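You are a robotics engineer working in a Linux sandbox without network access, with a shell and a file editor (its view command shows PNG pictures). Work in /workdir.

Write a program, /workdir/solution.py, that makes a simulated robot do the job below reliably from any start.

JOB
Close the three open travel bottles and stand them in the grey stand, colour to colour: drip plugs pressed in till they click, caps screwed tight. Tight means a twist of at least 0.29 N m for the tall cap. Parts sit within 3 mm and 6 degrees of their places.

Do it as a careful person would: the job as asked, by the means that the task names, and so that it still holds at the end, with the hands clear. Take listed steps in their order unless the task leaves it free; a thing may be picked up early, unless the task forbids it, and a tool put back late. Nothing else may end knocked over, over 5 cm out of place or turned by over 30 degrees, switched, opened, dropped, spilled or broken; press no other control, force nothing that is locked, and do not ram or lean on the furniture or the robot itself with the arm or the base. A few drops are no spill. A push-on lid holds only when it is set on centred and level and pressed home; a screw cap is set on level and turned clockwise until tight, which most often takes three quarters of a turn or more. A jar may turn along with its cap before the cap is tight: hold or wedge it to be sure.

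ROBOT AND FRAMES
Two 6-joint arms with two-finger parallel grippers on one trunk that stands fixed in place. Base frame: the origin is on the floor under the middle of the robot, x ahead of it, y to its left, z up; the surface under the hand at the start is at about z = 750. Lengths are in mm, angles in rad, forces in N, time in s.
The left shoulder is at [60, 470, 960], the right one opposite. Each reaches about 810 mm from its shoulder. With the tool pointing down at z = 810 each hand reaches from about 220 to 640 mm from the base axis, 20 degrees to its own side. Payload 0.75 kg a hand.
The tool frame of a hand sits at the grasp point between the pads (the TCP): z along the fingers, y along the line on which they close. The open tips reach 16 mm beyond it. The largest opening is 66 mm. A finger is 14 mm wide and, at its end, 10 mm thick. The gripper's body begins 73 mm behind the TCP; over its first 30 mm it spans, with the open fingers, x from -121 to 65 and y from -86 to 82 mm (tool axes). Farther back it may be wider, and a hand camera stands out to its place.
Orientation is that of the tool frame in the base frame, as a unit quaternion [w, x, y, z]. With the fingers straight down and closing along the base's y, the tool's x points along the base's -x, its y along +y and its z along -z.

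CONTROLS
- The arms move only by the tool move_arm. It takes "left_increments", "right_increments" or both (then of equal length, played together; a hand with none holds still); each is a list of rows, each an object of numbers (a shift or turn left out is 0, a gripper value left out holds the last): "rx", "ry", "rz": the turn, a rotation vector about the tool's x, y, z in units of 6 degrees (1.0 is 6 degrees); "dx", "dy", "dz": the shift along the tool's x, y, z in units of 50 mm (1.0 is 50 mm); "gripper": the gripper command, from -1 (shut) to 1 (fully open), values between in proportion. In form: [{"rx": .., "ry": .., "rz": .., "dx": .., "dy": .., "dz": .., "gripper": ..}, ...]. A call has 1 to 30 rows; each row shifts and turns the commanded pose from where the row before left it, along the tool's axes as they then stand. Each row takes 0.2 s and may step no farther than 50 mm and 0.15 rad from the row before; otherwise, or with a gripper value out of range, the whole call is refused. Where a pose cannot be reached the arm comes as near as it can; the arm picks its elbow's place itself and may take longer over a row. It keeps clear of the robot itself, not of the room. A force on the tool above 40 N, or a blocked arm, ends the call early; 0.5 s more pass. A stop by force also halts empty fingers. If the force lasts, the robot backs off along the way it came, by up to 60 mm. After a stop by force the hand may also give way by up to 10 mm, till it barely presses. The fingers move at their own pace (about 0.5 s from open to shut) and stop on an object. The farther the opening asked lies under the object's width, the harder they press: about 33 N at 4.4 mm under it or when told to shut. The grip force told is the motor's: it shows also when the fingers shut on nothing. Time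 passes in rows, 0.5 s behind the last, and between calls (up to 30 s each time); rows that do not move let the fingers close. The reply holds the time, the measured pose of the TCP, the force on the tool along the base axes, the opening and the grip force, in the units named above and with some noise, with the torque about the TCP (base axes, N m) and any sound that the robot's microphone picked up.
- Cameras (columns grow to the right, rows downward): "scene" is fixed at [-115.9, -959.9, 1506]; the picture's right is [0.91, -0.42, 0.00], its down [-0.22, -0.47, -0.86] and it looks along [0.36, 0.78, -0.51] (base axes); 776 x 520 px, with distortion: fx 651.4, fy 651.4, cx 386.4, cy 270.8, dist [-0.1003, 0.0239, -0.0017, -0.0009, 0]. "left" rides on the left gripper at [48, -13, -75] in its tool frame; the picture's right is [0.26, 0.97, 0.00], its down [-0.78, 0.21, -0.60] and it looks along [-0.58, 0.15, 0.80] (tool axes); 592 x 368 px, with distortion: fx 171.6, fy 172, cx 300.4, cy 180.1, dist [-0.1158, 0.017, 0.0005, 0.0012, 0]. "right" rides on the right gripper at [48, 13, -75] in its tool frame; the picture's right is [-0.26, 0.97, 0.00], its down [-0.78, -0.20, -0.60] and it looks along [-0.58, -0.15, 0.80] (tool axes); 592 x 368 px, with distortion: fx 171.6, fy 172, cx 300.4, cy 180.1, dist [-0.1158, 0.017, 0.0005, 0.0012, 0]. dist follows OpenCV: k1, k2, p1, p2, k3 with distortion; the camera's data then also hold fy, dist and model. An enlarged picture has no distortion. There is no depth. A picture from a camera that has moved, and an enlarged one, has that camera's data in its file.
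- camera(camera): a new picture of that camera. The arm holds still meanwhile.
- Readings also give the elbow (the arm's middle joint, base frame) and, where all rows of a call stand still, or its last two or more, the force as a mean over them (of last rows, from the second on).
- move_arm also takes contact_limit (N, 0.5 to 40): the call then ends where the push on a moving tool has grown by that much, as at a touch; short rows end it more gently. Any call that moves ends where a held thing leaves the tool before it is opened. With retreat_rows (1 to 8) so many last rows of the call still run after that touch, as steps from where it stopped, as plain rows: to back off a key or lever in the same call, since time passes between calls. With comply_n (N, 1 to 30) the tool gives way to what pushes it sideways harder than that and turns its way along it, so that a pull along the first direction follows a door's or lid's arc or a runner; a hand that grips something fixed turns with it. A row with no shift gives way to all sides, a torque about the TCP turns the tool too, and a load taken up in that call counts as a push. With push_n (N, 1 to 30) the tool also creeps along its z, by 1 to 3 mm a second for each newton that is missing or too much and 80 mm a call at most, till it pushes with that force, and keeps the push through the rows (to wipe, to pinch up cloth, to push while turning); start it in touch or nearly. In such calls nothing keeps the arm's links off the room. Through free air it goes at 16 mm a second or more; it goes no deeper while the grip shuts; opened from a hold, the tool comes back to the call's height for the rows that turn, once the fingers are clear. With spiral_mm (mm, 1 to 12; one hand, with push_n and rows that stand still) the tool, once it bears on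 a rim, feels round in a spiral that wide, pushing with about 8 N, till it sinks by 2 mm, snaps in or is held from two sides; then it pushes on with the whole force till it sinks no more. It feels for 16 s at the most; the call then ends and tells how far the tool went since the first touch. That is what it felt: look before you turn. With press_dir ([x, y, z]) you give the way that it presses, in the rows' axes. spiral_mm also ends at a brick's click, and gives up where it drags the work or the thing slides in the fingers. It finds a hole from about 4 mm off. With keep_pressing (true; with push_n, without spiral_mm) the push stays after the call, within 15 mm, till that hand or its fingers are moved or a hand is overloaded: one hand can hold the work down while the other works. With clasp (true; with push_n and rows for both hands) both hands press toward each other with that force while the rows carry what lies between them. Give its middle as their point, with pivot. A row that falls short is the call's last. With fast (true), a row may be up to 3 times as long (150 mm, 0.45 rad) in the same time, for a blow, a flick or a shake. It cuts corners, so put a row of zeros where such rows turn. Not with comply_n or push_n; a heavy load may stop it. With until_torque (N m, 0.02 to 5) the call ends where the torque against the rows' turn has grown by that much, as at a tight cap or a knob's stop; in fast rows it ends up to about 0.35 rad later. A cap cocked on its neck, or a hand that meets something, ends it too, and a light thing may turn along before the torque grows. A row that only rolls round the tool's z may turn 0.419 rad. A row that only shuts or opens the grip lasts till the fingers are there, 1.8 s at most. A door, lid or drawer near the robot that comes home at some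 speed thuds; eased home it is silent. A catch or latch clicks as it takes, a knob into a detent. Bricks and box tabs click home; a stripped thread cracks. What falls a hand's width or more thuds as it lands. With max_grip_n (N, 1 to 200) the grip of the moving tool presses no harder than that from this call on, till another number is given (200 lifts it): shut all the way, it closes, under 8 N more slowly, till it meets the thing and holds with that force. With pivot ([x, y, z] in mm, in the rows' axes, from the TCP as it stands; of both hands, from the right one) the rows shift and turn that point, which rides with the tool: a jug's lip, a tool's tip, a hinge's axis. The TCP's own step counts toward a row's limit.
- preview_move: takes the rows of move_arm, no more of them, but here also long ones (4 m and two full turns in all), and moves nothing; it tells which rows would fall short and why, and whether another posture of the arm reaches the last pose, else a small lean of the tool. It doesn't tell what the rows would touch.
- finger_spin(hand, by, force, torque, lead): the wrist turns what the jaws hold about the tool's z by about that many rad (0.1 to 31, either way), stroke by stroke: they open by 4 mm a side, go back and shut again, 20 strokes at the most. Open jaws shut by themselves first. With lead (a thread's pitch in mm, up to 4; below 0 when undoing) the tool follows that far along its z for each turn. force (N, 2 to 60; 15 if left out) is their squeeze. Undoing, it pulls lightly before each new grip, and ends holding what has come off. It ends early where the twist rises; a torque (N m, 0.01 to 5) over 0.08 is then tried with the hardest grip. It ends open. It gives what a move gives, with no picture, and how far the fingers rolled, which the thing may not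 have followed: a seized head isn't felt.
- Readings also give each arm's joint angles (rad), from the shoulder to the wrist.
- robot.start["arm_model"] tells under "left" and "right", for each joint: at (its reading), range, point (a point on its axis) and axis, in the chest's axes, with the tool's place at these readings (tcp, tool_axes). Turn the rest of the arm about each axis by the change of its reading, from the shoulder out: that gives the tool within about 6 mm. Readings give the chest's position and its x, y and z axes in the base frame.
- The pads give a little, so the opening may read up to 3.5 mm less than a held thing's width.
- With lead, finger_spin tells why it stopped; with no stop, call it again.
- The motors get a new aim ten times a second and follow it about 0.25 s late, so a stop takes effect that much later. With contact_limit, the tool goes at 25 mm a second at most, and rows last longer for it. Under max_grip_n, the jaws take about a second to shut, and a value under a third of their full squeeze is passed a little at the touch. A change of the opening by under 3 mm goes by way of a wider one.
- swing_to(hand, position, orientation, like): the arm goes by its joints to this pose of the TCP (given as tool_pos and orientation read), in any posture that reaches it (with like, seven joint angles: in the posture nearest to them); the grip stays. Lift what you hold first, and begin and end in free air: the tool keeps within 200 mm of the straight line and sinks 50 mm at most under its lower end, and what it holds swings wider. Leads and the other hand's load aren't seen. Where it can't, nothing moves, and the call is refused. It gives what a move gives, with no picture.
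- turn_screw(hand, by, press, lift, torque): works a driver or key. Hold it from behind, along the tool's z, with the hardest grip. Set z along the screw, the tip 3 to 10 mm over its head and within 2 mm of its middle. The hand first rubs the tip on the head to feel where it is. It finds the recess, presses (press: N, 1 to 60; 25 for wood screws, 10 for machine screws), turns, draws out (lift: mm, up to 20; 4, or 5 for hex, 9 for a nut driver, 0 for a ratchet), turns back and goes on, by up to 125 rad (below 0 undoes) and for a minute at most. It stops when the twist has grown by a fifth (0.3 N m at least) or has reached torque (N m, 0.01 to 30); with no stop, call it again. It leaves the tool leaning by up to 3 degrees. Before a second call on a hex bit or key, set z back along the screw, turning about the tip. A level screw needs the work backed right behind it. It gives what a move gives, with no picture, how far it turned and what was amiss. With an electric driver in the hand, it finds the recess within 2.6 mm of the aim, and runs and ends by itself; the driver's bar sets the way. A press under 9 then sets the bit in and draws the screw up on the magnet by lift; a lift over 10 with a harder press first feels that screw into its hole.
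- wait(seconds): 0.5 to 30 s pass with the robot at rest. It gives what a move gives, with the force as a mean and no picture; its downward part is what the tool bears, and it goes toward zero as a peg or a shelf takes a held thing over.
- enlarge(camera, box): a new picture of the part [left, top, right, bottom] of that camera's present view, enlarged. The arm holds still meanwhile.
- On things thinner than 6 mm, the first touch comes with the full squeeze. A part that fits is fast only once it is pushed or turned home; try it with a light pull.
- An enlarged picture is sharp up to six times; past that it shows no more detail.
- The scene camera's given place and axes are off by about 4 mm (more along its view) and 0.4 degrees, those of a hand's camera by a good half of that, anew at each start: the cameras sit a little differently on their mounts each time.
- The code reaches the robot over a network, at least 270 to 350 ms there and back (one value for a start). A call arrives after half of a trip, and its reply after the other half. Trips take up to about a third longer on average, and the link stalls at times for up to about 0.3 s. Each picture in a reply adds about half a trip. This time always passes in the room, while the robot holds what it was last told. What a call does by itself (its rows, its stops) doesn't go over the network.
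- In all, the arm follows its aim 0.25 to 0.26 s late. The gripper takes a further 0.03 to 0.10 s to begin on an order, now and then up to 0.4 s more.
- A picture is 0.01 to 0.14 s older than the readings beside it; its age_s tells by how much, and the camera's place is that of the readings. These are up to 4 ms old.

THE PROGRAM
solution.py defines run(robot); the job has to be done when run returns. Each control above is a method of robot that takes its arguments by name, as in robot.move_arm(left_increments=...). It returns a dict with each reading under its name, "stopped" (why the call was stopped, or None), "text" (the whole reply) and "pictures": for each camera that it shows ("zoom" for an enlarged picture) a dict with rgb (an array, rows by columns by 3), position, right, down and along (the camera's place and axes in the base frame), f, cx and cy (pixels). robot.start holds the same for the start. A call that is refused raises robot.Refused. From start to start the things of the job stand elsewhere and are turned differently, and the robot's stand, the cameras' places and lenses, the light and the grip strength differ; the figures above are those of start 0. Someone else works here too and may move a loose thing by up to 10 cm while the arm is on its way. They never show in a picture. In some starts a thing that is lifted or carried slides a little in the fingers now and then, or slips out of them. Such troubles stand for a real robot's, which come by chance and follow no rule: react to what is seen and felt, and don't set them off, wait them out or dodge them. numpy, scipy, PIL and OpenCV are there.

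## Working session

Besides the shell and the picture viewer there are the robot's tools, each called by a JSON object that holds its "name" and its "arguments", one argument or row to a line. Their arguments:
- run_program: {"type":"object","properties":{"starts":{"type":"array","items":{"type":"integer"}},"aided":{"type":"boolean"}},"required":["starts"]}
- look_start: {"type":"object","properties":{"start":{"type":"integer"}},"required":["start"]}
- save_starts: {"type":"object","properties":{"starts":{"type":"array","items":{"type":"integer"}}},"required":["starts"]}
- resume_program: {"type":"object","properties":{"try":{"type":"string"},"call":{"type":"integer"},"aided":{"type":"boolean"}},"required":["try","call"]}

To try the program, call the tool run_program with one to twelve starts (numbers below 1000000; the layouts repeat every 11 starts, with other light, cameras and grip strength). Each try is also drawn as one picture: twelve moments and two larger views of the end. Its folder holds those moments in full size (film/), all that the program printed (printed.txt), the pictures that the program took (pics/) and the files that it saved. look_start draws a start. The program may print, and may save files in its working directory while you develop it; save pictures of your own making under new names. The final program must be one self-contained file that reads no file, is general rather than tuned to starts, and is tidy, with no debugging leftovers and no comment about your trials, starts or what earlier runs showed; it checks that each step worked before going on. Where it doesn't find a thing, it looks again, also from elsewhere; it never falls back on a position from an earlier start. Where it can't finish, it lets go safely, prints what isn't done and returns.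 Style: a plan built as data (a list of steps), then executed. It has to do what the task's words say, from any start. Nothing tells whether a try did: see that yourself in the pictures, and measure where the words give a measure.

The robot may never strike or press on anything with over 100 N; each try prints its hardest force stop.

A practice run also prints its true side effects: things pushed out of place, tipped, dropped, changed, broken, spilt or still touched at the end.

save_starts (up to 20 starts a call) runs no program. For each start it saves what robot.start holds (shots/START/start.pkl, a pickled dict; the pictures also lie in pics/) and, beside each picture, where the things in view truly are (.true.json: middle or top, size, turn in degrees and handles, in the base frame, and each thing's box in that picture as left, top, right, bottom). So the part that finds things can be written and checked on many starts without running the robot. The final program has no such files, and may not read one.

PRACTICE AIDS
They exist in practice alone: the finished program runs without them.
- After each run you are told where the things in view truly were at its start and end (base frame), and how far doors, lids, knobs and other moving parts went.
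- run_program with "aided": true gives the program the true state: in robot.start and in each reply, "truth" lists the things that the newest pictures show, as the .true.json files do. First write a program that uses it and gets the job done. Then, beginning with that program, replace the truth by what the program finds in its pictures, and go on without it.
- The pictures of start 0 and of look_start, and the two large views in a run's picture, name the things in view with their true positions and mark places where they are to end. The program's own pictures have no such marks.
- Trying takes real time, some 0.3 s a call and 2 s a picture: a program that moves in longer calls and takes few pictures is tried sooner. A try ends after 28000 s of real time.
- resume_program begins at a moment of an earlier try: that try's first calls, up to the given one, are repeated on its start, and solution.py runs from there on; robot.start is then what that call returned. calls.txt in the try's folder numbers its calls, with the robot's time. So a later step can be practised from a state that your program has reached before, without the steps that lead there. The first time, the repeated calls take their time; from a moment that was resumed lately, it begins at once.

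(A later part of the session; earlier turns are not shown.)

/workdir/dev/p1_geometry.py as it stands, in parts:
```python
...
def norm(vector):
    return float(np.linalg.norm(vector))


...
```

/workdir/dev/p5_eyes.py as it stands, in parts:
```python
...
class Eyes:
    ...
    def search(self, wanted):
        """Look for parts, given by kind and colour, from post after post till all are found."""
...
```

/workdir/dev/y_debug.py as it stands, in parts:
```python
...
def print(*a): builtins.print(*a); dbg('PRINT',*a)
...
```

```bash
cd /workdir/dev; cat p7*.py p8*.py
```

```text
# ---------------------------------------------------------------- handling the parts

SEARCH_OFFSETS = [np.zeros(3)] * 3 + list(circle(6)[[0, 2, 4, 1, 3, 5]] * 1.2)
PRESS_FORCES = (6, 10, 14, 18, 23, 28)
THREAD_PITCH = 3.0
NOZZLE_RISE = 19.0
TIGHT_TWIST, FIRM_TWIST, WRIST_DRAG = 0.40, 0.34, 0.07


class Handler:
    """Picks parts up, puts them in their places, presses and turns them."""

    def __init__(self, eyes):
        self.eyes, self.room, self.mover = eyes, eyes.room, eyes.mover
        self.planner = Planner(self.mover)

    @contextmanager
    def trying(self, *reaches):
        """Count a setback against these grips, so that the next attempt leans toward others."""
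        try:
            yield
        except Exception:
            self.planner.failures.update((reach.arm, reach.grip, reach.part.key) for reach in reaches)
            raise

    # taking and letting go

    def close_in(self, reach):
        """Shut the fingers on a part, guided by a look from before it and another from around it."""
        arm, part, tool = reach.arm, reach.part, reach.tool
        self.mover.travel(arm, arm.solve(backed_off(tool, part)), reach.grip.opening)
        seen = self.eyes.confirm(arm, part)
        if norm(seen.middle - part.middle) > 8 or angle_between(seen.axis, part.axis) > 20 * DEG:
            raise Setback(f"{part} has been moved")
        part, tool = seen, aligned(tool, part, seen)
        arm.retreat = backed_off(tool, part)
        if norm(gap(arm.pose, arm.retreat)[:3]) > 4:
            arm.go(arm.retreat, 60)
        arm.go(blend(tool, arm.retreat, 0.2), 60)
        seen = self.eyes.confirm(arm, part, 3, 0.02)
        if norm(seen.middle - part.middle) > 5:
            raise Setback(f"{part} has been moved")
        part, tool = seen, aligned(tool, part, seen)
        arm.inch(blend(tool, backed_off(tool, part), 0.09), PADS)
        arm.inch(tool, PADS, 0)
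        if norm(carry(arm.pose, PADS) - carry(tool, PADS)) > 6:
            raise Setback(f"the fingers do not get to {part}")
        self.grasp(arm, reach.grip, part)
        return part

    def grasp(self, arm, grip, part):
        arm.shut()
        if abs(arm.width - grip.width) > 2.5:
            raise Setback(f"the fingers did not close on {part}")

    def pick(self, reach):
        arm = reach.arm
        self.mover.rest(self.mover.other(arm))
        part = self.close_in(reach)
        held = part.moved(inverse(arm.pose))
        square = frame(turn_onto(held.axis, held.axis * [1, 0, 1]) @ held.pose[:3, :3], held.foot * [1, 0, 1])
        arm.load, arm.origin = replace(held, pose=square), replace(reach, part=part, tool=arm.pose)
        self.room.forget(part)

    def lift(self, arm):
        arm.go(shifted(arm.pose, UP * LIFT[arm.load.kind]), 70)
        arm.retreat = None
        self.check_hold(arm)

    def check_hold(self, arm):
        if not arm.holds_load():
            raise Setback(f"{arm.load} has slipped out of the fingers")

    def let_go(self, arm):
        """Open the fingers, draw them back, and tell where their load was left."""
        left = arm.load and arm.carried
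        arm.relax()
        arm.open(arm.opening)
        if left:
            arm.load, arm.retreat = None, backed_off(arm.pose, left)
            self.room.note(left)
        if arm.retreat is not None:
            back, arm.retreat = arm.retreat, None
            arm.go(back, 60)
        return left

    def bring_to(self, arm, pose):
        self.mover.travel(arm, arm.solve(pose))
        self.check_hold(arm)
        self.eyes.check_load(arm)

    def put_down(self, reach):
        """Set the load on the table; it is straightened only if that leaves the hand room."""
        arm = reach.arm
        self.bring_to(arm, reach.above)
        held, skin = arm.load.moved(reach.tool), Hand(arm.side, reach.grip.opening).skin
        tool = aligned(reach.tool, held, reach.part)
        before, after = (self.room.fixed_clearance(carry(pose, skin)) for pose in (reach.tool, tool))
        if after < min(before, LEAST_GAP) - 1:
            tool = shifted(reach.tool, UP * max(0, reach.part.points()[:, 2].min() - held.points()[:, 2].min()))
        arm.go(shifted(tool, UP * 14), 60)
        arm.retreat = reach.above
        arm.go(shifted(tool, UP * 5), 30)
        arm.go(shifted(tool, -UP * 1.5), 20, 0)
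        return self.eyes.confirm(arm, self.room.at_rest(self.let_go(arm).righted()), 6, 0.1)

    def make_room(self, plan, depth=0):
        """Plan a move, setting aside the loose parts that are in its way."""
        for _ in range(4):
            move = plan()
            if not move.blockers:
                return move
            if depth > 1:
                break
            key, keep_clear = move.blockers[0].key, np.r_[move.first.points, move.second.points]
            self.carry_out(self.make_room(lambda: self.planner.aside(self.room.parts[key], keep_clear), depth + 1))
        raise Setback("other parts stay in the way")

    def carry_out(self, move):
        """Take a part along a move; on the table it is let go, in its seat it stays held."""
        with self.trying(move.first):
            self.pick(move.first)
            self.lift(move.first.arm)
            (self.put_down if self.room.is_loose(move.second.part) else self.insert)(move.second)

    def bring(self, kind, colour):
        """Take a part to its seat, with stops on the table if need be; gives the arm, still holding it."""
        for _ in range(6):
            move = self.make_room(lambda: self.planner.toward_seat(self.room.parts[kind, colour]))
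            self.carry_out(move)
            if move.first.arm.load:
                return move.first.arm
        raise Setback(f"the {colour} {kind} does not get to its place")

    # fitting

    def lookout(self, reach):
        """A pose above a seat from which the camera sees the neck past the fingers and the load."""
        arm, seat = reach.arm, reach.part
        if seat.kind == "bottle":
            return reach.above
        mouth = seat.foot + UP * SEAT_DEPTH[seat.kind]

        def merit(pose):
            sightline = unit(carry(pose, arm.mount[:3, 3]) - mouth)
            return (self.eyes.plain_share(arm, pose, mouth + circle(24) * 14) + 0.5 * sightline[2]
                    - norm(gap(pose, reach.above)[:3]) / 150)

        above = arm.solve(reach.above)
        poses = [shifted(reach.above, way * far) for far in (0, 18, 30, 42) for way in circle(12 if far else 1)]
        for pose in sorted(poses, key=merit, reverse=True):
            joints = arm.true.solve(pose, 0.2)
            if steady([above, joints], 0.5) and self.mover.clearance(arm, joints, arm.width, arm.load) > 8:
                return pose
        return reach.above

    def line_up(self, arm, tool):
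        """Come down to just above a seat's rim in small steps, till the load's foot is over its middle."""
        rim, foot = shifted(tool, UP * SEAT_DEPTH[arm.load.kind]), arm.load.foot
        for _ in range(3):
            arm.go(shifted(rim, UP * 25), 80)
            arm.go(shifted(rim, UP * 14), 40)
            for height in (10, 6.5, 3):
                arm.inch(shifted(rim, UP * height), foot)
            if norm((arm.carried.foot - carry(tool, foot))[:2]) < 0.6:
                break

    def sink(self, arm, tool):
        """Lower the load step by step till something bears it."""
        arm.heard = ""
        for height in np.arange(SEAT_DEPTH[arm.load.kind] - 1.5, -9, -4.5):
            arm.inch(shifted(tool, UP * height), arm.load.foot, 0)
            if arm.carried.rise > height + 4 or arm.carried.rise < -4.5:
                break

    def insert(self, reach):
        arm, kind = reach.arm, reach.part.kind
        for offset in SEARCH_OFFSETS:
            self.bring_to(arm, self.lookout(reach))
            seat = self.eyes.find_seat(arm, *reach.part.key)
            tool = aligned(reach.tool, arm.load.moved(reach.tool), seat.shifted(offset))
            self.line_up(arm, tool)
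            self.check_hold(arm)
            arm.retreat = backed_off(tool, seat)
            self.sink(arm, tool)
            if kind == "plug" and arm.carried.rise > -4.5:
                self.press(arm)
            if arm.heard_click() or abs(arm.carried.rise) < 4.5:
                return
            on_nozzle = kind == "cap" and arm.carried.rise > NOZZLE_RISE
            arm.go(shifted(arm.pose, UP * 12) if on_nozzle else shifted(tool, UP * (SEAT_DEPTH[kind] + 9)), 40)
            if kind == "plug" and self.eyes.is_lifted(arm, self.room.seat("bottle", seat.colour)):
                return self.sink(arm, tool)
            arm.go(shifted(tool, UP * LIFT[kind]), 60)
            arm.retreat = None
            if on_nozzle:
                self.room.note(self.put_down(arm.origin).turned_over())
                raise Setback(f"{seat} has its opening at the other end")
        raise Setback(f"{arm.load} keeps catching on the rim")

    def press(self, arm):
        """Push the held plug down harder and harder till it clicks, but only lightly on the rim."""
        joints = arm.solve(shifted(arm.pose, -UP * 1.5))
        for force in PRESS_FORCES:
            on_rim = arm.carried.rise > SEAT_DEPTH["plug"] - 1.5
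            if arm.heard_click() or arm.carried.rise < -4.5 or (on_rim and force > 10):
                break
            arm.follow([joints] * 2, 0, force)

    def press_again(self, plug):
        """Take hold of a plug that is already in the neck and press it; gives the arm, still holding it."""
        reach = self.planner.regrip(plug)
        with self.trying(reach):
            self.pick(reach)
        arm = reach.arm
        arm.heard = ""
        if arm.carried.tilt > 3 * DEG:
            arm.go(aligned(arm.pose, arm.carried, self.room.seat(*plug.key).shifted(UP * arm.carried.rise)), 20, 0)
        self.press(arm)
        return arm

    # screwing

    def screw(self, move):
        """Turn the cap stroke by stroke till both hands feel it tight."""
        holder, worker = move.first.arm, move.second.arm
        self.mover.rest(worker)
        self.close_in(move.first)
        cap = self.close_in(move.second)
        start = aligned(move.second.tool, move.second.part, cap.stood_up())
        holder.read(worker.reply)
        slack, turned, firm = holder.moment[2], 0.0, 0.0

        def joints(angle, total):
            drop = np.clip(cap.rise + THREAD_DEPTH, 0, THREAD_PITCH * total / (2 * np.pi))
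            spin = frame(rot_z(-angle), cap.middle - UP * drop) @ frame(np.eye(3), -cap.middle)
            return worker.solve(spin @ start)

        twist = 0.0
        while turned < 5 * np.pi:
            angle = 0.0
            while angle < move.sweep - 0.01:
                step = min(move.sweep - angle, (7.5 if twist > 0.1 else 15) * DEG)
                worker.follow([joints(angle + share, turned + share) for share in (step / 2, step)], 0, 3)
                holder.read(worker.reply)
                angle, turned = angle + step, turned + step
                twist = min(worker.moment[2] - WRIST_DRAG, slack - holder.moment[2] + WRIST_DRAG * 2)
                firm += step * (twist > FIRM_TWIST)
                if twist > TIGHT_TWIST or firm > 45 * DEG:
                    return turned
            worker.relax()
            worker.open(worker.opening)
            backs = np.linspace(angle, 0, round(angle / (7.5 * DEG)) + 1)[1:]
            worker.follow([joints(back, turned) for back in backs])
            regrip = worker.true.pose(joints(0, turned))
            if norm(gap(worker.pose, regrip)[:3]) > 1.2:
                worker.inch(regrip, PADS)
            self.grasp(worker, move.second.grip, cap)
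        raise Setback(f"{cap} does not get tight")


# ---------------------------------------------------------------- the job

@dataclass(frozen=True)
class Step:
    action: str
    subject: str
    words: str
    tidies_up: bool = False

    def __str__(self):
        return self.words.format(self.subject)


PREPARATION = [Step("find_stand", "", "find the stand"),
               *(Step("calibrate", side, "tie the {} hand and its camera to the stand") for side in SIDES),
               Step("find_parts", "", "find the bottles, plugs and caps")]
CLOSING = (("stand_bottle", "stand the {} bottle in its hole"),
           ("press_plug", "press the {} drip plug in till it clicks"),
           ("set_cap", "set the {} cap on its bottle"),
           ("screw_cap", "screw the {} cap tight"))
FARTHEST_HOLD = 722.0
ATTEMPTS = 10


class Job:
    """The steps of the job. Each checks its result and may be begun again after a setback."""

    def __init__(self, robot):
        self.robot = robot
        self.arms = {side: Arm(robot, side) for side in SIDES}
        self.eyes = Eyes(robot, self.arms)
        self.room = self.handler = None
        self.tight = set()

    def closing_plan(self):
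        """Bottle by bottle toward the farther arm, which holds each from the side that is still free."""
        holder = max(self.arms.values(), key=lambda arm: arm.distance_to(self.room.stand.centre))
        order = sorted(COLOURS, key=lambda colour: -holder.distance_to(self.room.stand.hole(colour)))
        plan = [Step(action, colour, words) for colour in order for action, words in CLOSING]
        if holder.distance_to(self.room.stand.hole(order[0])) > FARTHEST_HOLD:
            plan.insert(len(CLOSING), Step("move_home", order[0], "move the {} bottle to its own hole", True))
            plan.insert(0, Step("borrow_hole", order[0], "use the middle hole for closing the {} bottle"))
        return plan

    def execute(self, plan):
        """Do the steps in turn and give those left undone; a failure ends the work on its bottle."""
        undone = []
        for step in plan:
            blocked = any(failed.subject not in COLOURS or failed.subject == step.subject for failed in undone)
            if (blocked and not step.tidies_up) or not self.attempt(step):
                undone.append(step)
        return undone

    def attempt(self, step):
        for _ in range(ATTEMPTS):
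            try:
                if any(arm.load for arm in self.arms.values()):
                    raise Setback("a hand is not free")
                getattr(self, step.action)(step.subject)
                return True
            except (Setback, self.robot.Refused) as reason:
                print(f"Setback while trying to {step}: {reason}")
                self.free_hands()
        return False

    def free_hands(self):
        """Put back what is still held, open the fingers and draw the hands away, the upper one first."""
        for elsewhere in (False, True, True) if self.handler else ():
            try:
                for arm in sorted(self.arms.values(), key=lambda arm: -arm.pose[2, 3]):
                    self.free_hand(arm, elsewhere)
                for arm in sorted(self.arms.values(), key=lambda arm: -arm.pose[2, 3]):
                    self.eyes.mover.rest(arm)
                return
            except (Setback, self.robot.Refused) as reason:
                print(f"Setback while freeing the hands: {reason}")

    def free_hand(self, arm, elsewhere):
        arm.read(self.robot.wait(seconds=0.5))
        if not arm.holds_load():
            arm.load = None
        if arm.load and arm.retreat is None:
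            self.handler.put_down(self.handler.planner.parking(arm) if elsewhere else arm.origin)
        elif arm.load or arm.retreat is not None:
            self.handler.let_go(arm)

    # preparation

    def find_stand(self, _):
        self.eyes.find_stand()
        self.room, self.handler = self.eyes.room, Handler(self.eyes)

    def calibrate(self, side):
        self.eyes.calibrate(self.arms[side])

    def find_parts(self, _):
        self.eyes.search(itertools.product(PROFILES, COLOURS))

    # closing a bottle

    def locate(self, kind, colour):
        if (kind, colour) not in self.room.parts:
            self.eyes.search([(kind, colour)])
        if (kind, colour) not in self.room.parts:
            raise Setback(f"the {colour} {kind} is not in sight")
        return self.room.parts[kind, colour]

    def fetch(self, kind, colour):
        self.eyes.review()
        self.locate(kind, colour)
        return self.handler.bring(kind, colour)

    def leave_seated(self, arm):
        left = self.handler.let_go(arm)
        if not self.room.is_seated(self.eyes.confirm(arm, left, 3, 0.03)):
            raise Setback(f"{left} does not sit in its place")

    def stand_bottle(self, colour):
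        if not self.room.is_seated(self.locate("bottle", colour)):
            fitted = ["plug"] * (colour in self.room.plugged) + ["cap"] * (colour in self.tight)
            for kind in fitted:
                self.room.parts.pop((kind, colour), None)
            self.leave_seated(self.fetch("bottle", colour))
            for kind in fitted:
                self.room.note(self.room.seat(kind, colour))

    def borrow_hole(self, colour):
        """Where one arm cannot get to a hole, its bottle is closed in the middle one."""
        self.room.borrowed[colour] = COLOURS[1]

    def move_home(self, colour):
        self.room.borrowed.clear()
        self.stand_bottle(colour)

    def press_plug(self, colour):
        self.stand_bottle(colour)
        if colour in self.room.plugged:
            return
        plug = self.locate("plug", colour)
        in_neck = self.room.is_in_neck(plug)
        arm = self.handler.press_again(plug) if in_neck else self.fetch("plug", colour)
        if arm.heard_click():
            self.room.plugged.add(colour)
        self.leave_seated(arm)
        if colour not in self.room.plugged and not in_neck:
            raise Setback(f"{plug} did not click")
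        self.room.plugged.add(colour)

    def set_cap(self, colour):
        if not self.room.is_seated(self.locate("cap", colour)):
            self.press_plug(colour)
            if not self.room.is_seated(self.locate("plug", colour)):
                self.room.plugged.discard(colour)
                raise Setback(f"the {colour} plug is not home")
            self.leave_seated(self.fetch("cap", colour))

    def screw_cap(self, colour):
        self.stand_bottle(colour)
        self.set_cap(colour)
        self.eyes.review()
        handler, parts = self.handler, self.room.parts
        move = handler.make_room(lambda: handler.planner.screwing(parts["bottle", colour], parts["cap", colour]))
        with handler.trying(move.first, move.second):
            handler.screw(move)
        self.tight.add(colour)
        for arm in (move.second.arm, move.first.arm):
            handler.let_go(arm)
        cap = self.eyes.confirm(move.second.arm, parts["cap", colour].shifted(-UP * 2), 4, 0.03)
        if not self.room.is_in_line(cap) or cap.rise > -THREAD_DEPTH / 2:
            raise Setback(f"{cap} has not gone down square")
        for kind in ("bottle", "plug"):
            seat = self.room.seat(kind, colour)
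            self.room.note(seat.shifted((cap.middle - seat.middle) * [1, 1, 0]))


def run(robot):
    job = Job(robot)
    undone = job.execute(PREPARATION)
    undone = undone + [Step("", "", "close the bottles")] if undone else job.execute(job.closing_plan())
    job.free_hands()
    for step in undone:
        print(f"Not done: {step}")
    if not undone:
        print("All three bottles are closed and stand in their holes.")
```

```bash
cd /workdir/dev; cat y_debug.py z_cross.py off.py f1.py
```

```text
import pickle, time, traceback, functools, builtins
np.set_printoptions(suppress=True,precision=1,linewidth=250)
LOG=[]; G={}; _F=open('debug.txt','w')
def dbg(*a): builtins.print(f"[{G['robot'].n} {G['robot'].t:.0f}]",*a,file=_F,flush=True)
def print(*a): builtins.print(*a); dbg('PRINT',*a)
_init=View.__init__
def _vi(self,picture):
    _init(self,picture); self.raw=picture['rgb']; self.call=G['robot'].n
View.__init__=_vi
def pack(view):
    return dict(jpg=cv2.imencode('.jpg',np.ascontiguousarray(view.raw),[1,95,cv2.IMWRITE_JPEG_SAMPLING_FACTOR,cv2.IMWRITE_JPEG_SAMPLING_FACTOR_444])[1],focal=view.focal,middle=view.middle,dist=view.dist,told=view.told,pose=view.pose,tool=view.tool,call=view.call)
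def packs(sights): return [dict(view=pack(s.view),covers=s.covers,drift=s.drift) for s in sights]
def save(): pickle.dump(LOG,open('log.pkl','wb'))
class Spy:
    def __init__(s,r): s.r=r; s.start=r.start; s.Refused=r.Refused; s.n=0; s.t=0; s.truth=r.start.get('truth',[])
    def note(s,r):
        s.t=r.get('time',s.t)
        if r.get('pictures') and r.get('truth'): s.truth=r['truth']; to_true(np.zeros(3))
        if r.get('heard') or r.get('stopped'): dbg('   >>',r.get('heard') or '',r.get('stopped') or '')
    def __getattr__(s,k):
        f=getattr(s.r,k)
        def g(**kw):
            s.n+=1
            try: r=f(**kw)
            except s.Refused as e: s.n-=1; dbg('   >> REFUSED',k,e,{a:np.round(b,2) for a,b in kw.items() if a in('like','position')},[a.joints.round(2).tolist() for a in G['job'].arms.values()]); raise
            s.note(r); return r
        return g
def truth_of(part):
    ts=[t for t in G['robot'].truth if (part.colour+'-banded' if part.kind=='bottle' else 'drip plug' if part.kind=='plug' else 'tall cap') in t['name']]
    return min(ts,key=lambda t:norm(t['centre']-to_true(part.middle))) if ts else None
def to_true(p):
    t=[t for t in G['robot'].truth if t['name']=='bottle stand']
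    if t and 'stand' not in G: G['stand']=np.array(t[0]['centre'][:2]+[STAND_Z],float)
    if 'stand' not in G or G.get('job') is None or G['job'].room is None: return p
    return G['stand']+rot_z(np.pi/2)@G['job'].room.stand.local(p)
def versus(part):
    t=truth_of(part); s=f'{part} at {part.middle} tilt {part.tilt/DEG:.1f} az {bearing(part.axis)/DEG:.0f}'
    return s if t is None else s+f" | err {to_true(part.middle)-t['centre']} tilt {t['tilt']} yaw {t['yaw']:.0f}"
def pk(p): return None if p is None else (p.kind,p.colour,p.pose)
def around(owner,name):
    def deco(f):
        old=getattr(owner,name); setattr(owner,name,lambda *a,**k:f(old,*a,**k))
    return deco
_rec=recognise
def recognise(kinds,colour,spot,floor,sights):
    part,score=_rec(kinds,colour,spot,floor,sights)
    dbg(f'  rec {spot} {score:.2f} n={len(sights)}',versus(part))
    LOG.append(dict(tag='rec',kinds=kinds,colour=colour,spot=spot,floor=floor,sights=packs(sights),pose=part.pose,kind=part.kind,score=score,truth=truth_of(part),mid=to_true(part.middle)))
    return part,score
@around(Eyes,'overview')
def _(old,self):
    o=old(self); LOG.append(dict(tag='overview',sights=packs([s for s,a in o]),stand=(self.room.stand.centre,self.room.stand.heading),parts=[pk(p) for p in self.room.parts.values()])); return o
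@around(Eyes,'search')
def _(old,self,wanted):
    wanted=list(wanted); dbg('SEARCH',wanted if len(wanted)<9 else 'all'); old(self,wanted)
    for k in wanted: dbg('   found',versus(self.room.parts[k]) if k in self.room.parts else f'NOT {k}')
@around(Eyes,'calibrate')
def _(old,self,arm):
    old(self,arm)
    dbg(arm.side,'n',len(arm.sightings),'zero',arm.true.zero*1000,'mount',gap(arm.told_mount,arm.mount)[:3],'err',np.array([norm(carry(arm.true.pose(j)@arm.mount@inverse(p),c)-c) for j,p,c,w in arm.sightings]))
@around(Eyes,'fit_from')
def _(old,self,arm,part,*a,**k):
    seen,sight=old(self,arm,part,*a,**k)
    dbg(f'  fit {arm.side[0]} {sight.share:.2f}',f'NONE {versus(part)}' if seen is None else f'd {seen.middle-part.middle} {versus(seen)}')
    LOG.append(dict(tag='fit',side=arm.side,sight=packs([sight])[0],prior=pk(part),seen=pk(seen),share=sight.share,truth=truth_of(seen or part),mid=to_true((seen or part).middle),width=arm.width))
    return seen,sight
_fp=fit_part
def fit_part(part,sights,*a,**k):
    r=_fp(part,sights,*a,**k); G.setdefault('fits',[]).append(sights[0].share); G['sight']=sights[0]; return r
@around(Eyes,'check_load')
def _(old,self,arm):
    before=arm.load; G['fits']=[]; old(self,arm); v=G['sight'].view
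    dbg(f'  load {max(G["fits"]):.2f}/{len(G["fits"])} dfoot {arm.load.foot-before.foot} dtilt {angle_between(arm.load.axis,before.axis)/DEG:.1f} w {arm.width}',versus(arm.load.moved(v.tool)))
    LOG.append(dict(tag='load',side=arm.side,sight=packs([G['sight']])[0],prior=pk(before.moved(v.tool)),seen=pk(arm.load.moved(v.tool)),share=max(G['fits']),truth=truth_of(arm.load.moved(v.tool)),mid=to_true(arm.load.moved(v.tool).middle),width=arm.width))
@around(Eyes,'find_seat')
def _(old,self,arm,*a):
    s=old(self,arm,*a); dbg('  seat',s.foot,'stand',self.room.stand.centre[:2],round(self.room.stand.heading/DEG,1)); return s
@around(Arm,'follow')
def _(old,self,path,learn=0.5,push=0.0):
    try: return old(self,path,learn,push)
    finally:
        e=gap(self.true.pose(path[-1]),self.pose); r=self.reply; o='left' if self.side=='right' else 'right'
        LOG.append(dict(tag='follow',side=self.side,call=G['robot'].n,target=path[-1],joints=self.joints,aim=self.aim,way=self.way.copy(),trim=self.trim,n=len(path),learn=learn,push=push,err=e))
        if G.get('verbose'): dbg(f'      go {self.side[0]} n{len(path)} z {self.pose[2,3]:.1f} e {e[:3]} {e[3:]/DEG} F {self.force}'+(f' push {push} M {self.moment[2]:.2f} other {r[o+"_moment"][2]:.2f} Fo {r[o+"_wrist_force"]}' if push else ''))
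@around(Arm,'shut')
def _(old,self):
    old(self); dbg('    shut',self.side[0],self.width,self.reply[self.side+'_gripper_force'])
for _n in ('close_in','line_up','sink','press','screw','let_go','put_down'):
    @around(Handler,_n)
    def _(old,self,*a,_n=_n):
        v=G.get('verbose'); G['verbose']=True; dbg('  go ',_n)
        try:
            r=old(self,*a)
            if _n=='screw': dbg('   screw ->',round(r/DEG))
            if _n in('line_up','sink','press'): dbg('  ',_n,'-> rise',round(a[0].carried.rise,1),'F',a[0].force,'off',(a[0].carried.foot-carry(a[1],a[0].load.foot))[:2] if len(a)>1 else '')
            return r
        finally: G['verbose']=v
for _n in ('toward_seat','aside','screwing'):
    @around(Planner,_n)
    def _(old,self,*a,_n=_n):
        m=old(self,*a); f,s=m.first,m.second
        dbg(f"PLAN {_n} {f.part} {f.arm.side} g{f.grip.slant/DEG:.0f}{'f' if f.grip.pose[1,1]<0 else ''} lean {np.arccos(-f.tool[2,2])/DEG:.0f} hd {bearing(f.tool[:3,2])/DEG:.0f} c {f.cost:.1f}+{s.cost:.1f} to {s.part.foot} g{s.grip.slant/DEG:.0f} sweep {m.sweep/DEG:.0f}",[str(b) for b in m.blockers]); return m
@around(Job,'attempt')
def _(old,self,step):
    G['job']=self; dbg('STEP',step); r=old(self,step); save(); return r
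_run=run
def run(robot):
    robot=G['robot']=Spy(robot)
    try: _run(robot)
    except Exception: print(traceback.format_exc())
    finally: save()
@around(Arm,'swing')
def _(old,self,joints):
    n=self.rows_played; d=abs(joints-self.joints).max(); r=old(self,joints)
    dbg('     swing',self.side[0],'ok' if r else 'REFUSED',n,f'd {d:.2f}',self.pose[:3,3],self.load or ''); return r

def _run(robot):
    job=Job(robot); job.execute(PREPARATION); H=job.handler
    move=H.planner.toward_seat(job.room.parts['cap','pink']); arm=move.first.arm
    H.pick(move.first); H.lift(arm); H.mover.travel(arm,arm.rest)
    base=np.array([0.0,-0.15,1.9,0,0,0])
    def Q(q4,q5,q6): return base+[0,0,0,q4,q5,q6]
    def to(q):
        if q[4]*arm.joints[4]<0:
            s=np.sign(arm.joints[4]); arm.glide(np.array(joint_leg(arm,arm.joints,Q(0,.33*s,0)))); dbg('   back',arm.swing(Q(0,-.33*s,0)))
        arm.glide(np.array(joint_leg(arm,arm.joints,q))); arm.swing(q)
    dbg('z',arm.true.pose(Q(0,.33,0))[:3,3],arm.true.pose(Q(0,-.33,0))[:3,3])
    tests=[((0,.33,0),(0,-.33,0)),((.8,.33,-.8),(.8,-.33,-.8)),((0,.33,0),(0,-.33,.3)),((0,.33,0),(0,-.33,.6)),((0,.33,0),(0,-.33,1.0)),
           ((0,.33,0),(.3,-.33,-.3)),((0,.33,0),(.6,-.33,-.6)),((0,.33,0),(.6,-.33,0)),((.8,.33,-.8),(-.8,-.33,.8)),((0,.5,0),(0,-.5,0))]
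    for a,b in tests:
        to(Q(*a)); ok=arm.swing(Q(*b)); dbg('TEST swing',a,b,ok,arm.joints.round(2).tolist(),arm.width)
    for a,b in tests:
        to(Q(*a))
        try: arm.glide(np.array(joint_leg(arm,arm.joints,Q(*b))))
        except Setback as e: dbg(e)
        dbg('TEST rows',a,b,arm.joints.round(2).tolist(),arm.width,arm.reply['text'][:200] if abs(arm.joints-Q(*b)).max()>.1 else '')
import glob,pickle,json,time,sys
for _f in sorted(glob.glob('/workdir/dev/p[0-9]*.py')): exec(compile(open(_f).read(),_f,'exec'))
from PIL import Image
np.set_printoptions(suppress=True,precision=2,linewidth=200)
def mkview(d):
    T=d['told']; pic=dict(rgb=d['rgb'],f=d['focal'][0],fy=d['focal'][1],cx=d['middle'][0],cy=d['middle'][1],dist=d['dist'],position=T[:3,3],right=T[:3,0],down=T[:3,1],along=T[:3,2])
    v=View(pic); v.pose=d['pose']; v.tool=d['tool']; v.raw=d['rgb']; v.d=d; return v
def loadlog(run): return pickle.load(open(f'/workdir/runs/{run}/log.pkl','rb'))
def sheet(ims,cols,scale=1.0,out='/workdir/pics/a.png'):
    w=max(i.shape[1] for i in ims);h=max(i.shape[0] for i in ims); rows=(len(ims)+cols-1)//cols
    W=np.zeros((h*rows,w*cols,3),np.uint8)
    for k,i in enumerate(ims): W[h*(k//cols):h*(k//cols)+i.shape[0],w*(k%cols):w*(k%cols)+i.shape[1]]=i
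    if scale!=1: W=cv2.resize(W,None,fx=scale,fy=scale,interpolation=cv2.INTER_AREA)
    Image.fromarray(W).save(out)
def dots(im,px,col=(255,255,0),r=1):
    for p in np.reshape(px,(-1,2)):
        if np.isfinite(p).all() and abs(p).max()<5000: cv2.circle(im,(int(p[0]*8),int(p[1]*8)),int(r*8),col,-1,cv2.LINE_AA,3)
def bright(im,g=0.55): return (255*(im/255.)**g).astype(np.uint8)
def unpack(d):
    d=dict(d); d['rgb']=cv2.imdecode(d['jpg'],1); return mkview(d)
def unpacks(ss): return [Sight(unpack(s['view']),s['covers'],s['drift']) for s in ss]
def draw(view,part,im=None,col=(255,255,0)):
    im=bright(view.raw,.75).copy() if im is None else im
    px=band_outline(view,part)[1] if part.kind=='bottle' else outline(view,[carry(part.pose,s) for s in solids_of(part.kind)])[1]
    if part.kind=='bottle': dots(im,view.project(carry(part.pose,circle(24)*MOUTH[1]+UP*MOUTH[0])),(255,0,0))
    dots(im,px,col); return im
def fitsize(im,w=592): return cv2.resize(im,(w,int(im.shape[0]*w/im.shape[1])),interpolation=cv2.INTER_AREA)
from off import *
run=sys.argv[1]; calls=[int(c) for c in sys.argv[2:]]
L=loadlog(run); ims=[]
for e in L:
    if e['tag'] in('fit','load') and e['sight']['view']['call'] in calls:
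        s=unpacks([e['sight']])[0]; v=s.view
        im=draw(v,Part(*e['prior']),col=(255,0,0))
        if e['seen']: draw(v,Part(*e['seen']),im)
        for h in s.covers:
            cv2.polylines(im,[np.int32(h[1]).reshape(-1,1,2)],True,(0,255,255),1)
        cv2.putText(im,f"{v.d['call']} {e['share']:.2f}",(5,20),0,0.7,(255,255,255),2)
        ims.append(fitsize(im))
sheet(ims,2)
```

```bash
cd /workdir/runs; ls | tail -30; for s in 26 50; do echo == $s; grep -v " go \|swing\|  rec " 017_start$s/debug.txt | grep -A28 "STEP move the" | cut -c1-220; done
```

```text
014_start17
014_start18
014_start19
014_start20
014_start21
015_start23
015_start24
015_start25
015_start26
015_start28
015_start29
015_start31
015_start32
015_start36
015_start40
015_start42
015_start43
016_start8
017_start26
017_start42
017_start44
017_start45
017_start46
017_start47
017_start48
017_start49
017_start50
017_start51
017_start52
017_start54
== 26
[421 777] STEP move the green bottle to its own hole
[424 777] PLAN toward_seat the green bottle right g0 lean 0 hd 45 c 0.0+0.0 to [ 439.5 -174.2  762. ] g0 sweep 0 []
[431 796]   fit r 0.68 d [ 0.3 -0.3  0.1] the green bottle at [ 441.6 -114.7  808.1] tilt 0.4 az 6 | err [1.  1.5 0.1] tilt 0 yaw -18
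[433 800]   fit r 0.83 d [-0.  -0.   0.6] the green bottle at [ 441.6 -114.8  808.7] tilt 0.6 az 6 | err [1.  1.5 0.7] tilt 0 yaw -18
[436 805]     shut r 34.0 33.3
[437 807] PRINT Setback while trying to move the green bottle to its own hole: the green bottle has slipped out of the fingers
[440 814] SEARCH [('bottle', 'green')]
[444 826]    >> thud, thud 
[519 884]    found NOT ('bottle', 'green')
[519 884] PRINT Setback while trying to move the green bottle to its own hole: the green bottle is not in sight
[523 906] SEARCH [('bottle', 'green')]
[600 974]    found NOT ('bottle', 'green')
[600 974] PRINT Setback while trying to move the green bottle to its own hole: the green bottle is not in sight
[604 994] SEARCH [('bottle', 'green')]
[681 1061]    found NOT ('bottle', 'green')
[681 1061] PRINT Setback while trying to move the green bottle to its own hole: the green bottle is not in sight
[686 1084] SEARCH [('bottle', 'green')]
[763 1150]    found NOT ('bottle', 'green')
[763 1150] PRINT Setback while trying to move the green bottle to its own hole: the green bottle is not in sight
[767 1172] SEARCH [('bottle', 'green')]
[843 1238]    found NOT ('bottle', 'green')
[843 1238] PRINT Setback while trying to move the green bottle to its own hole: the green bottle is not in sight
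[847 1259] SEARCH [('bottle', 'green')]
[924 1326]    found NOT ('bottle', 'green')
[924 1326] PRINT Setback while trying to move the green bottle to its own hole: the green bottle is not in sight
[928 1347] SEARCH [('bottle', 'green')]
[1006 1417]    found NOT ('bottle', 'green')
[1006 1417] PRINT Setback while trying to move the green bottle to its own hole: the green bottle is not in sight
[1010 1439] SEARCH [('bottle', 'green')]
== 50
[312 510] STEP move the blue bottle to its own hole
[315 510] PLAN toward_seat the blue bottle left g0 lean 0 hd -45 c 0.0+0.0 to [397.4 201.2 762. ] g0 sweep 0 []
[322 526]   fit l 0.67 d [ 0.8 -0.5  0.1] the blue bottle at [398.8 144.  808.1] tilt 0.5 az -13 | err [-0.3  2.8  0.1] tilt 0 yaw 17
[324 529]   fit l 0.79 d [-0.5 -0.4  0.2] the blue bottle at [398.4 143.6 808.3] tilt 0.5 az -11 | err [-0.8  2.5  0.3] tilt 0 yaw 17
[327 534]     shut l 34.0 32.8
[330 539]   load 0.62/7 dfoot [-13.7  -0.2  -1. ] dtilt 16.9 w 32.9 the blue bottle at [398.4 200.7 850.7] tilt 16.8 az 135 | err [ 0.   3.5 16.7] tilt 2 yaw 19
[331 539]   seat [399.  204.5 762. ] stand [398.6 144.5] 89.6
[346 562]    line_up -> rise 37.6 F [ 3.7 -4.2 25. ] off [ 6.1 -7.2]
[346 562] PRINT Setback while trying to move the blue bottle to its own hole: the blue bottle has slipped out of the fingers
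[349 569] SEARCH [('bottle', 'blue')]
[351 573]    >> thud 
[352 578]    >> thud, thud 
[426 639]    found NOT ('bottle', 'blue')
[426 639] PRINT Setback while trying to move the blue bottle to its own hole: the blue bottle is not in sight
[430 660] SEARCH [('bottle', 'blue')]
[506 729]    found NOT ('bottle', 'blue')
[506 729] PRINT Setback while trying to move the blue bottle to its own hole: the blue bottle is not in sight
[510 750] SEARCH [('bottle', 'blue')]
[586 817]    found NOT ('bottle', 'blue')
[586 817] PRINT Setback while trying to move the blue bottle to its own hole: the blue bottle is not in sight
[590 838] SEARCH [('bottle', 'blue')]
[665 907]    found NOT ('bottle', 'blue')
[665 907] PRINT Setback while trying to move the blue bottle to its own hole: the blue bottle is not in sight
[669 929] SEARCH [('bottle', 'blue')]
[746 999]    found NOT ('bottle', 'blue')
[746 999] PRINT Setback while trying to move the blue bottle to its own hole: the blue bottle is not in sight
[750 1020] SEARCH [('bottle', 'blue')]
[823 1085]    found NOT ('bottle', 'blue')
[823 1085] PRINT Setback while trying to move the blue bottle to its own hole: the blue bottle is not in sight
```

```bash
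cd /workdir/runs; grep -h "  load " 01[4567]*/debug.txt | awk '{print}' | python3 -c "
import sys,re
import numpy as np
rows=[]
for l in sys.stdin:
    m=re.search(r'load ([\d.]+)/(\d+) dfoot \[(.*?)\] dtilt ([\d.]+) w ([\d.]+) the (\w+) (\w+)',l)
    if m:
        d=np.array(m.group(3).split(),float); rows.append((m.group(7),float(m.group(1)),int(m.group(2)),np.linalg.norm(d),float(m.group(4)),float(m.group(5)),l.strip()[:200]))
for k in ('bottle','plug','cap'):
    r=[x for x in rows if x[0]==k]
    print(k,len(r),'share pct',np.percentile([x[1] for x in r],[0,5,25,50]),'d',np.percentile([x[3] for x in r],[50,90,95,100]).round(1),'tilt',np.percentile([x[4] for x in r],[50,90,95,100]))
    for x in r:
        if x[3]>3.5 or x[1]<0.6: print('   ',x[6])
"
```

```text
bottle 134 share pct [0.58   0.7    0.9325 0.98  ] d [ 0.7  1.8  2.6 16.2] tilt [ 0.3   0.97  1.5  16.9 ]
    [289 456]   load 0.58/7 dfoot [ 2.4 -0.1  5.3] dtilt 3.0 w 33.0 the blue bottle at [616.8  81.6 838.1] tilt 0.4 az -150 | err [-2.3  0.4 -1.9] tilt 0 yaw 6
    [349 640]   load 0.92/5 dfoot [ 7.9  0.1 14.2] dtilt 1.0 w 33.5 the pink bottle at [396.1 -58.6 833.5] tilt 0.7 az 96 | err [-0.1  0.6  1.5] tilt 0 yaw -110
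    [603 957]   load 1.00/1 dfoot [-0.1 -0.3  6.4] dtilt 1.2 w 33.1 the green bottle at [391.2 -14.  843.2] tilt 1.1 az 109 | err [-0.7 -0.4  0.2] tilt 1 yaw 90
    [330 539]   load 0.62/7 dfoot [-13.7  -0.2  -1. ] dtilt 16.9 w 32.9 the blue bottle at [398.4 200.7 850.7] tilt 16.8 az 135 | err [ 0.   3.5 16.7] tilt 2 yaw 19
plug 208 share pct [0.22 0.68 0.9  0.94] d [1.  2.4 3.6 7.6] tilt [ 0.7    2.4    3.295 13.2  ]
    [173 308]   load 0.90/2 dfoot [-7.3 -0.5 -1.9] dtilt 1.3 w 11.5 the green plug at [ 397.7 -126.7  883. ] tilt 1.0 az -61 | err [ 0.4  0.8 -1. ] tilt 3 yaw 59
    [250 440]   load 0.69/7 dfoot [ 0.9 -0.7 -4.4] dtilt 13.2 w 11.4 the green plug at [ 397.7 -123.3  891.6] tilt 13.5 az 45 | err [ 0.4 -0.8  0.6] tilt 3 yaw -152
    [259 458]   load 0.88/4 dfoot [-0.  -0.4  3.8] dtilt 11.9 w 11.4 the green plug at [ 275.9 -124.4  789.7] tilt 119.4 az 81 | err [-0.4  1.2 -1.3] tilt 118 yaw 112
    [400 667]   load 1.00/2 dfoot [-5.7  0.1 -3.1] dtilt 1.6 w 11.3 the pink plug at [407.3  51.9 884.2] tilt 1.2 az 99 | err [-1.6  0.  -1.8] tilt 2 yaw -178
    [928 1514]   load 0.96/1 dfoot [ 0.5  0.  -4.3] dtilt 2.4 w 20.8 the green plug at [ 301.5 -121.9  798.2] tilt 115.0 az -174 | err [-2.1  0.7 -1.8] tilt 116 yaw 62
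    [154 296]   load 0.91/1 dfoot [-0.1 -0.2 -4.6] dtilt 0.8 w 20.7 the green plug at [ 444.  -322.1  799.3] tilt 116.0 az -159 | err [ 1.3  0.2 -0.7] tilt 117 yaw 115
    [410 767]   load 0.54/7 dfoot [ 2.2 -0.9 -0.2] dtilt 2.4 w 20.4 the pink plug at [ 505.4 -323.2  796.6] tilt 20.2 az -3 | err [ 3.1 -1.  -1.4] tilt 25 yaw 150
    [626 1011]   load 0.68/7 dfoot [-2.8  0.7 -3.3] dtilt 12.5 w 20.5 the blue plug at [338.3 165.9 796.5] tilt 104.2 az 132 | err [-0.8  0.8 -2.5] tilt 115 yaw -180
    [395 632]   load 0.93/1 dfoot [ 1.4 -0.1 -3.3] dtilt 0.6 w 20.6 the pink plug at [ 377.3 -213.7  798.8] tilt 116.8 az 169 | err [ 1.5 -1.1 -0.2] tilt 117 yaw -97
    [271 473]   load 0.98/1 dfoot [-3.5  0.2 -2.5] dtilt 0.5 w 20.9 the blue plug at [ 329.2 -110.   797.5] tilt 22.8 az -59 | err [-0.5 -1.5 -0.5] tilt 23 yaw 83
    [730 1210]   load 0.22/7 dfoot [0. 0. 0.] dtilt 0.0 w 20.1 the green plug at [ 351.1 -114.9  797.5] tilt 22.0 az 180 | err [-8.7 -0.6 -0.5] tilt 23 yaw -52
    [599 956]   load 0.29/7 dfoot [0. 0. 0.] dtilt 0.0 w 20.4 the blue plug at [335.  148.7 792.7] tilt 117.6 az 132 | err [  0.3   0.2 -11.3] tilt 115 yaw -168
    [637 1017]   load 0.86/1 dfoot [-0.   0.1 -3.9] dtilt 1.8 w 21.0 the green plug at [ 390.2 -125.9  798. ] tilt 114.6 az 176 | err [-2.6 -0.8 -1. ] tilt 113 yaw -105
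    [415 688]   load 0.96/1 dfoot [-3.5  0.2 -0.7] dtilt 2.0 w 11.9 the pink plug at [414.  -53.9 892.2] tilt 1.8 az -120 | err [-0.6  0.3 -0.8] tilt 2 yaw 83
    [401 731]   load 1.00/1 dfoot [ 1.7 -0.1 -3.2] dtilt 0.4 w 20.8 the pink plug at [ 502.5 -308.5  797.3] tilt 23.0 az 1 | err [ 1.6 -0.7  0.3] tilt 23 yaw 160
    [636 995]   load 0.37/7 dfoot [0. 0. 0.] dtilt 0.0 w 20.2 the blue plug at [340.2 158.1 791.8] tilt 117.0 az 131 | err [-0.7  1.1 -5.2] tilt 113 yaw 109
cap 210 share pct [0.06 0.1  0.87 0.97] d [0.3 1.3 2.2 5.5] tilt [0.2  0.9  1.83 4.3 ]
    [988 1579]   load 0.07/7 dfoot [0. 0. 0.] dtilt 0.0 w 65.9 the green cap at [ 306.6 -215.7  807.5] tilt 83.6 az -86 | err [  -9.6 -103.3   43.5] tilt 90 yaw -80
    [994 1588]   load 0.10/7 dfoot [0. 0. 0.] dtilt 0.0 w 65.9 the green cap at [ 303.5 -214.9  805.9] tilt 84.0 az -86 | err [ -12.8 -102.5   41.9] tilt 90 yaw -80
    [1000 1598]   load 0.09/7 dfoot [0. 0. 0.] dtilt 0.0 w 65.9 the green cap at [ 305.3 -214.7  808.4] tilt 83.6 az -86 | err [ -11.  -102.3   44.4] tilt 90 yaw -80
    [1047 1660]   load 0.06/7 dfoot [0. 0. 0.] dtilt 0.0 w 65.9 the green cap at [ 306.2 -214.6  806.8] tilt 83.4 az -86 | err [ -10.1 -102.2   42.8] tilt 90 yaw -80
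    [1053 1669]   load 0.09/7 dfoot [0. 0. 0.] dtilt 0.0 w 65.9 the green cap at [ 302.7 -215.1  807.1] tilt 84.0 az -86 | err [ -13.6 -102.7   43.1] tilt 90 yaw -80
    [1059 1678]   load 0.09/7 dfoot [0. 0. 0.] dtilt 0.0 w 65.9 the green cap at [ 303.4 -216.5  806.7] tilt 83.7 az -86 | err [ -12.9 -104.1   42.7] tilt 90 yaw -80
    [1107 1742]   load 0.07/7 dfoot [0. 0. 0.] dtilt 0.0 w 65.9 the green cap at [ 307.3 -214.   808.7] tilt 83.6 az -86 | err [  -9.  -101.7   44.7] tilt 90 yaw -80
    [1113 1751]   load 0.10/7 dfoot [0. 0. 0.] dtilt 0.0 w 65.9 the green cap at [ 303.2 -214.7  806.3] tilt 83.8 az -86 | err [ -13.1 -102.4   42.3] tilt 90 yaw -80
    [1119 1760]   load 0.10/7 dfoot [0. 0. 0.] dtilt 0.0 w 65.9 the green cap at [ 304.4 -215.6  807.4] tilt 83.8 az -86 | err [ -11.9 -103.2   43.4] tilt 90 yaw -80
    [1166 1823]   load 0.07/7 dfoot [0. 0. 0.] dtilt 0.0 w 65.9 the green cap at [ 307.2 -216.   805.4] tilt 83.4 az -86 | err [  -9.1 -103.6   41.4] tilt 90 yaw -80
    [1172 1832]   load 0.12/7 dfoot [0. 0. 0.] dtilt 0.0 w 65.9 the green cap at [ 304.7 -215.6  807.8] tilt 83.7 az -86 | err [ -11.6 -103.3   43.8] tilt 90 yaw -80
    [1178 1841]   load 0.13/7 dfoot [0. 0. 0.] dtilt 0.0 w 65.9 the green cap at [ 304.1 -215.2  807.7] tilt 83.7 az -86 | err [ -12.2 -102.8   43.7] tilt 90 yaw -80
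    [1225 1903]   load 0.08/7 dfoot [0. 0. 0.] dtilt 0.0 w 65.9 the green cap at [ 306.1 -215.3  806.4] tilt 83.4 az -86 | err [ -10.2 -102.9   42.4] tilt 90 yaw -80
    [1231 1913]   load 0.11/7 dfoot [0. 0. 0.] dtilt 0.0 w 65.9 the green cap at [ 304.  -216.6  805.8] tilt 83.7 az -86 | err [ -12.3 -104.3   41.8] tilt 90 yaw -80
    [1237 1922]   load 0.09/7 dfoot [0. 0. 0.] dtilt 0.0 w 65.9 the green cap at [ 304.5 -214.1  807.7] tilt 83.9 az -86 | err [ -11.8 -101.8   43.7] tilt 90 yaw -80
    [731 1195]   load 0.84/2 dfoot [-3.5 -0.1  4.3] dtilt 2.5 w 27.1 the green cap at [378.3   6.3 894.9] tilt 3.3 az 139 | err [-2.5 -1.4 -5.1] tilt 179 yaw -150
```

```bash
cd /workdir/runs; grep -H "slipped" */debug.txt | cut -c1-200 | head -20; echo; for f in 01[457]*/debug.txt; do if grep -q "STEP move the" $f; then echo == $f; grep -v " go \|swing\|  rec " $f | awk '/STEP move the/{p=1;next} /STEP/{p=0} p' | grep "PLAN\|load\|shut\|line_up\|sink" | head -6| cut -c1-200; fi; done; ls 017_start26; sed -n 430,445p 017_start26/calls.txt | cut -c1-300
```

```text
017_start26/debug.txt:[437 807] PRINT Setback while trying to move the green bottle to its own hole: the green bottle has slipped out of the fingers
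017_start50/debug.txt:[346 562] PRINT Setback while trying to move the blue bottle to its own hole: the blue bottle has slipped out of the fingers

== 015_start23/debug.txt
[297 496] PLAN toward_seat the green bottle right g0 lean 0 hd 45 c 0.0+0.0 to [ 386.1 -197.8  762. ] g0 sweep 0 []
[308 523]     shut r 34.2 32.8
[312 529]   load 0.89/1 dfoot [0.2 0.6 0.5] dtilt 0.4 w 34.2 the green bottle at [ 386.2 -197.4  852.5] tilt 0.4 az -100 | err [ 0.2 -0.6  0.5] tilt 1 yaw -15
[318 537]    line_up -> rise 23.1 F [0.9 1.4 1.2] off [-0.3  0.5]
[321 541]    sink -> rise 15.7 F [-1.9 -1.4 10.6] off [0.5 0.2]
[325 546]   load 0.86/1 dfoot [ 0.1  0.2 -0.1] dtilt 0.2 w 34.0 the green bottle at [ 387.  -197.6  853.5] tilt 0.4 az -86 | err [-2.1  1.1  0.5] tilt 1 yaw -16
== 015_start26/debug.txt
[1241 1925] PLAN toward_seat the green bottle right g0 lean 0 hd -157 c 0.0+0.0 to [ 439.4 -174.5  762. ] g0 sweep 0 []
== 015_start28/debug.txt
[339 538] PLAN toward_seat the blue bottle left g0 lean 0 hd -45 c 0.0+0.0 to [393.4 200.8 762. ] g0 sweep 0 []
[351 563]     shut l 34.0 33.1
[354 567]   load 0.87/1 dfoot [0.6 0.4 0.4] dtilt 0.6 w 34.3 the blue bottle at [396.5 201.8 850.8] tilt 0.8 az -61 | err [ 0.2  3.  -0.2] tilt 1 yaw 33
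[370 590]    line_up -> rise 23.9 F [ 1.  -1.6  0.2] off [-0.6 -0.7]
[373 593]    sink -> rise 15.0 F [-3.4  1.7 13. ] off [ 0.  -0.9]
[377 598]   load 0.85/1 dfoot [-0.2  0.1  0.3] dtilt 0.1 w 34.3 the blue bottle at [392.4 199.9 848.8] tilt 0.7 az -57 | err [-1.8 -1.3 -0.2] tilt 1 yaw 32
== 015_start32/debug.txt
[422 706] PLAN toward_seat the blue bottle left g0 lean 0 hd -45 c 0.0+0.0 to [399.5 206.7 762. ] g0 sweep 0 []
[435 733]     shut l 33.5 32.3
[438 738]   load 0.93/1 dfoot [0.8 0.2 0.7] dtilt 0.8 w 33.1 the blue bottle at [402.  205.8 850.2] tilt 0.5 az -35 | err [-0.5 -1.9  0.2] tilt 1 yaw -134
[454 760]    line_up -> rise 23.6 F [ 0.4 -1.   0.8] off [ 2.  -0.2]
[461 769]    sink -> rise -0.9 F [-0.9  2.4 18.2] off [ 1.7 -1.5]
== 015_start43/debug.txt
[328 539] PLAN toward_seat the blue bottle left g0 lean 0 hd -45 c 0.0+0.0 to [399.  191.8 762. ] g0 sweep 0 []
[341 566]     shut l 33.2 28.8
[344 570]   load 0.96/1 dfoot [1.  0.2 0.5] dtilt 0.6 w 33.2 the blue bottle at [399.3 190.8 851.1] tilt 0.3 az -79 | err [0.3 0.1 0.1] tilt 1 yaw -134
[360 592]    line_up -> rise 23.1 F [ 1.5 -1.6  1.8] off [-0.  -1.1]
[367 601]    sink -> rise -0.5 F [-2.2  2.7 17.4] off [ 1.6 -0.9]
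== 017_start26/debug.txt
[424 777] PLAN toward_seat the green bottle right g0 lean 0 hd 45 c 0.0+0.0 to [ 439.5 -174.2  762. ] g0 sweep 0 []
[436 805]     shut r 34.0 33.3
== 017_start45/debug.txt
[318 531] PLAN toward_seat the green bottle right g0 lean 0 hd 45 c 0.0+0.0 to [ 393.5 -171.6  762. ] g0 sweep 0 []
[330 560]     shut r 34.2 32.8
[333 564]   load 0.93/1 dfoot [ 0.  -0.3 -0. ] dtilt 0.2 w 34.2 the green bottle at [ 394.5 -171.6  852.2] tilt 0.3 az 60 | err [-0.   0.1  0.2] tilt 1 yaw -15
[344 580]    line_up -> rise 23.3 F [ 0.2 -0.8  1.4] off [-0.5  0.3]
[347 584]    sink -> rise 16.2 F [-2.4 -3.5 13. ] off [0.8 0. ]
[351 589]   load 0.93/1 dfoot [-0.1  0.   0.2] dtilt 0.0 w 34.2 the green bottle at [ 394.2 -170.8  853. ] tilt 0.2 az 3 | err [-0.  -0.6  0. ] tilt 1 yaw -15
== 017_start48/debug.txt
[375 632] PLAN toward_seat the green bottle right g0 lean 0 hd 45 c 0.0+0.0 to [ 456.4 -171.4  762. ] g0 sweep 0 []
[384 656]     shut r 34.1 33.5
[387 660]   load 0.93/1 dfoot [ 0.2 -0.4 -0.5] dtilt 0.3 w 34.1 the green bottle at [ 456.7 -170.9  853.6] tilt 0.6 az 36 | err [2.3 0.5 1.6] tilt 0 yaw -17
[393 668]    line_up -> rise 23.1 F [-0.5  0.   1.7] off [-0.2  0.5]
[399 676]    sink -> rise 0.8 F [-2.1 -1.5  8.8] off [-0.9 -0. ]
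== 017_start50/debug.txt
[315 510] PLAN toward_seat the blue bottle left g0 lean 0 hd -45 c 0.0+0.0 to [397.4 201.2 762. ] g0 sweep 0 []
[327 534]     shut l 34.0 32.8
[330 539]   load 0.62/7 dfoot [-13.7  -0.2  -1. ] dtilt 16.9 w 32.9 the blue bottle at [398.4 200.7 850.7] tilt 16.8 az 135 | err [ 0.   3.5 16.7] tilt 2 yaw 19
[346 562]    line_up -> rise 37.6 F [ 3.7 -4.2 25. ] off [ 6.1 -7.2]
== 017_start54/debug.txt
[331 600] PLAN toward_seat the blue bottle left g0 lean 0 hd -45 c 0.0+0.0 to [394.8 196.1 762. ] g0 sweep 0 []
[344 629]     shut l 33.3 32.6
[347 634]   load 0.92/1 dfoot [ 0.6 -0.1  0.9] dtilt 0.6 w 33.3 the blue bottle at [395.8 196.1 850. ] tilt 0.4 az -27 | err [ 0.  -0.1 -0. ] tilt 1 yaw -136
[353 642]    line_up -> rise 22.3 F [-1.1  1.6  1.7] off [0.1 0.4]
[360 651]    sink -> rise -0.8 F [-2.4  3.  15.5] off [ 1.2 -1. ]
calls.txt
debug.txt
film.png
log.pkl
printed.txt
solution.py
430 796.5 s move_arm
431 796.8 s enlarge
432 799.6 s move_arm
433 800.0 s enlarge
434 802.0 s move_arm
435 803.3 s move_arm
436 804.8 s move_arm
437 806.9 s move_arm
438 808.2 s wait
439 809.6 s wait
440 814.4 s move_arm
441 819.2 s move_arm
442 821.3 s move_arm
443 824.5 s move_arm
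444 826.1 s move_arm
445 826.5 s camera
```

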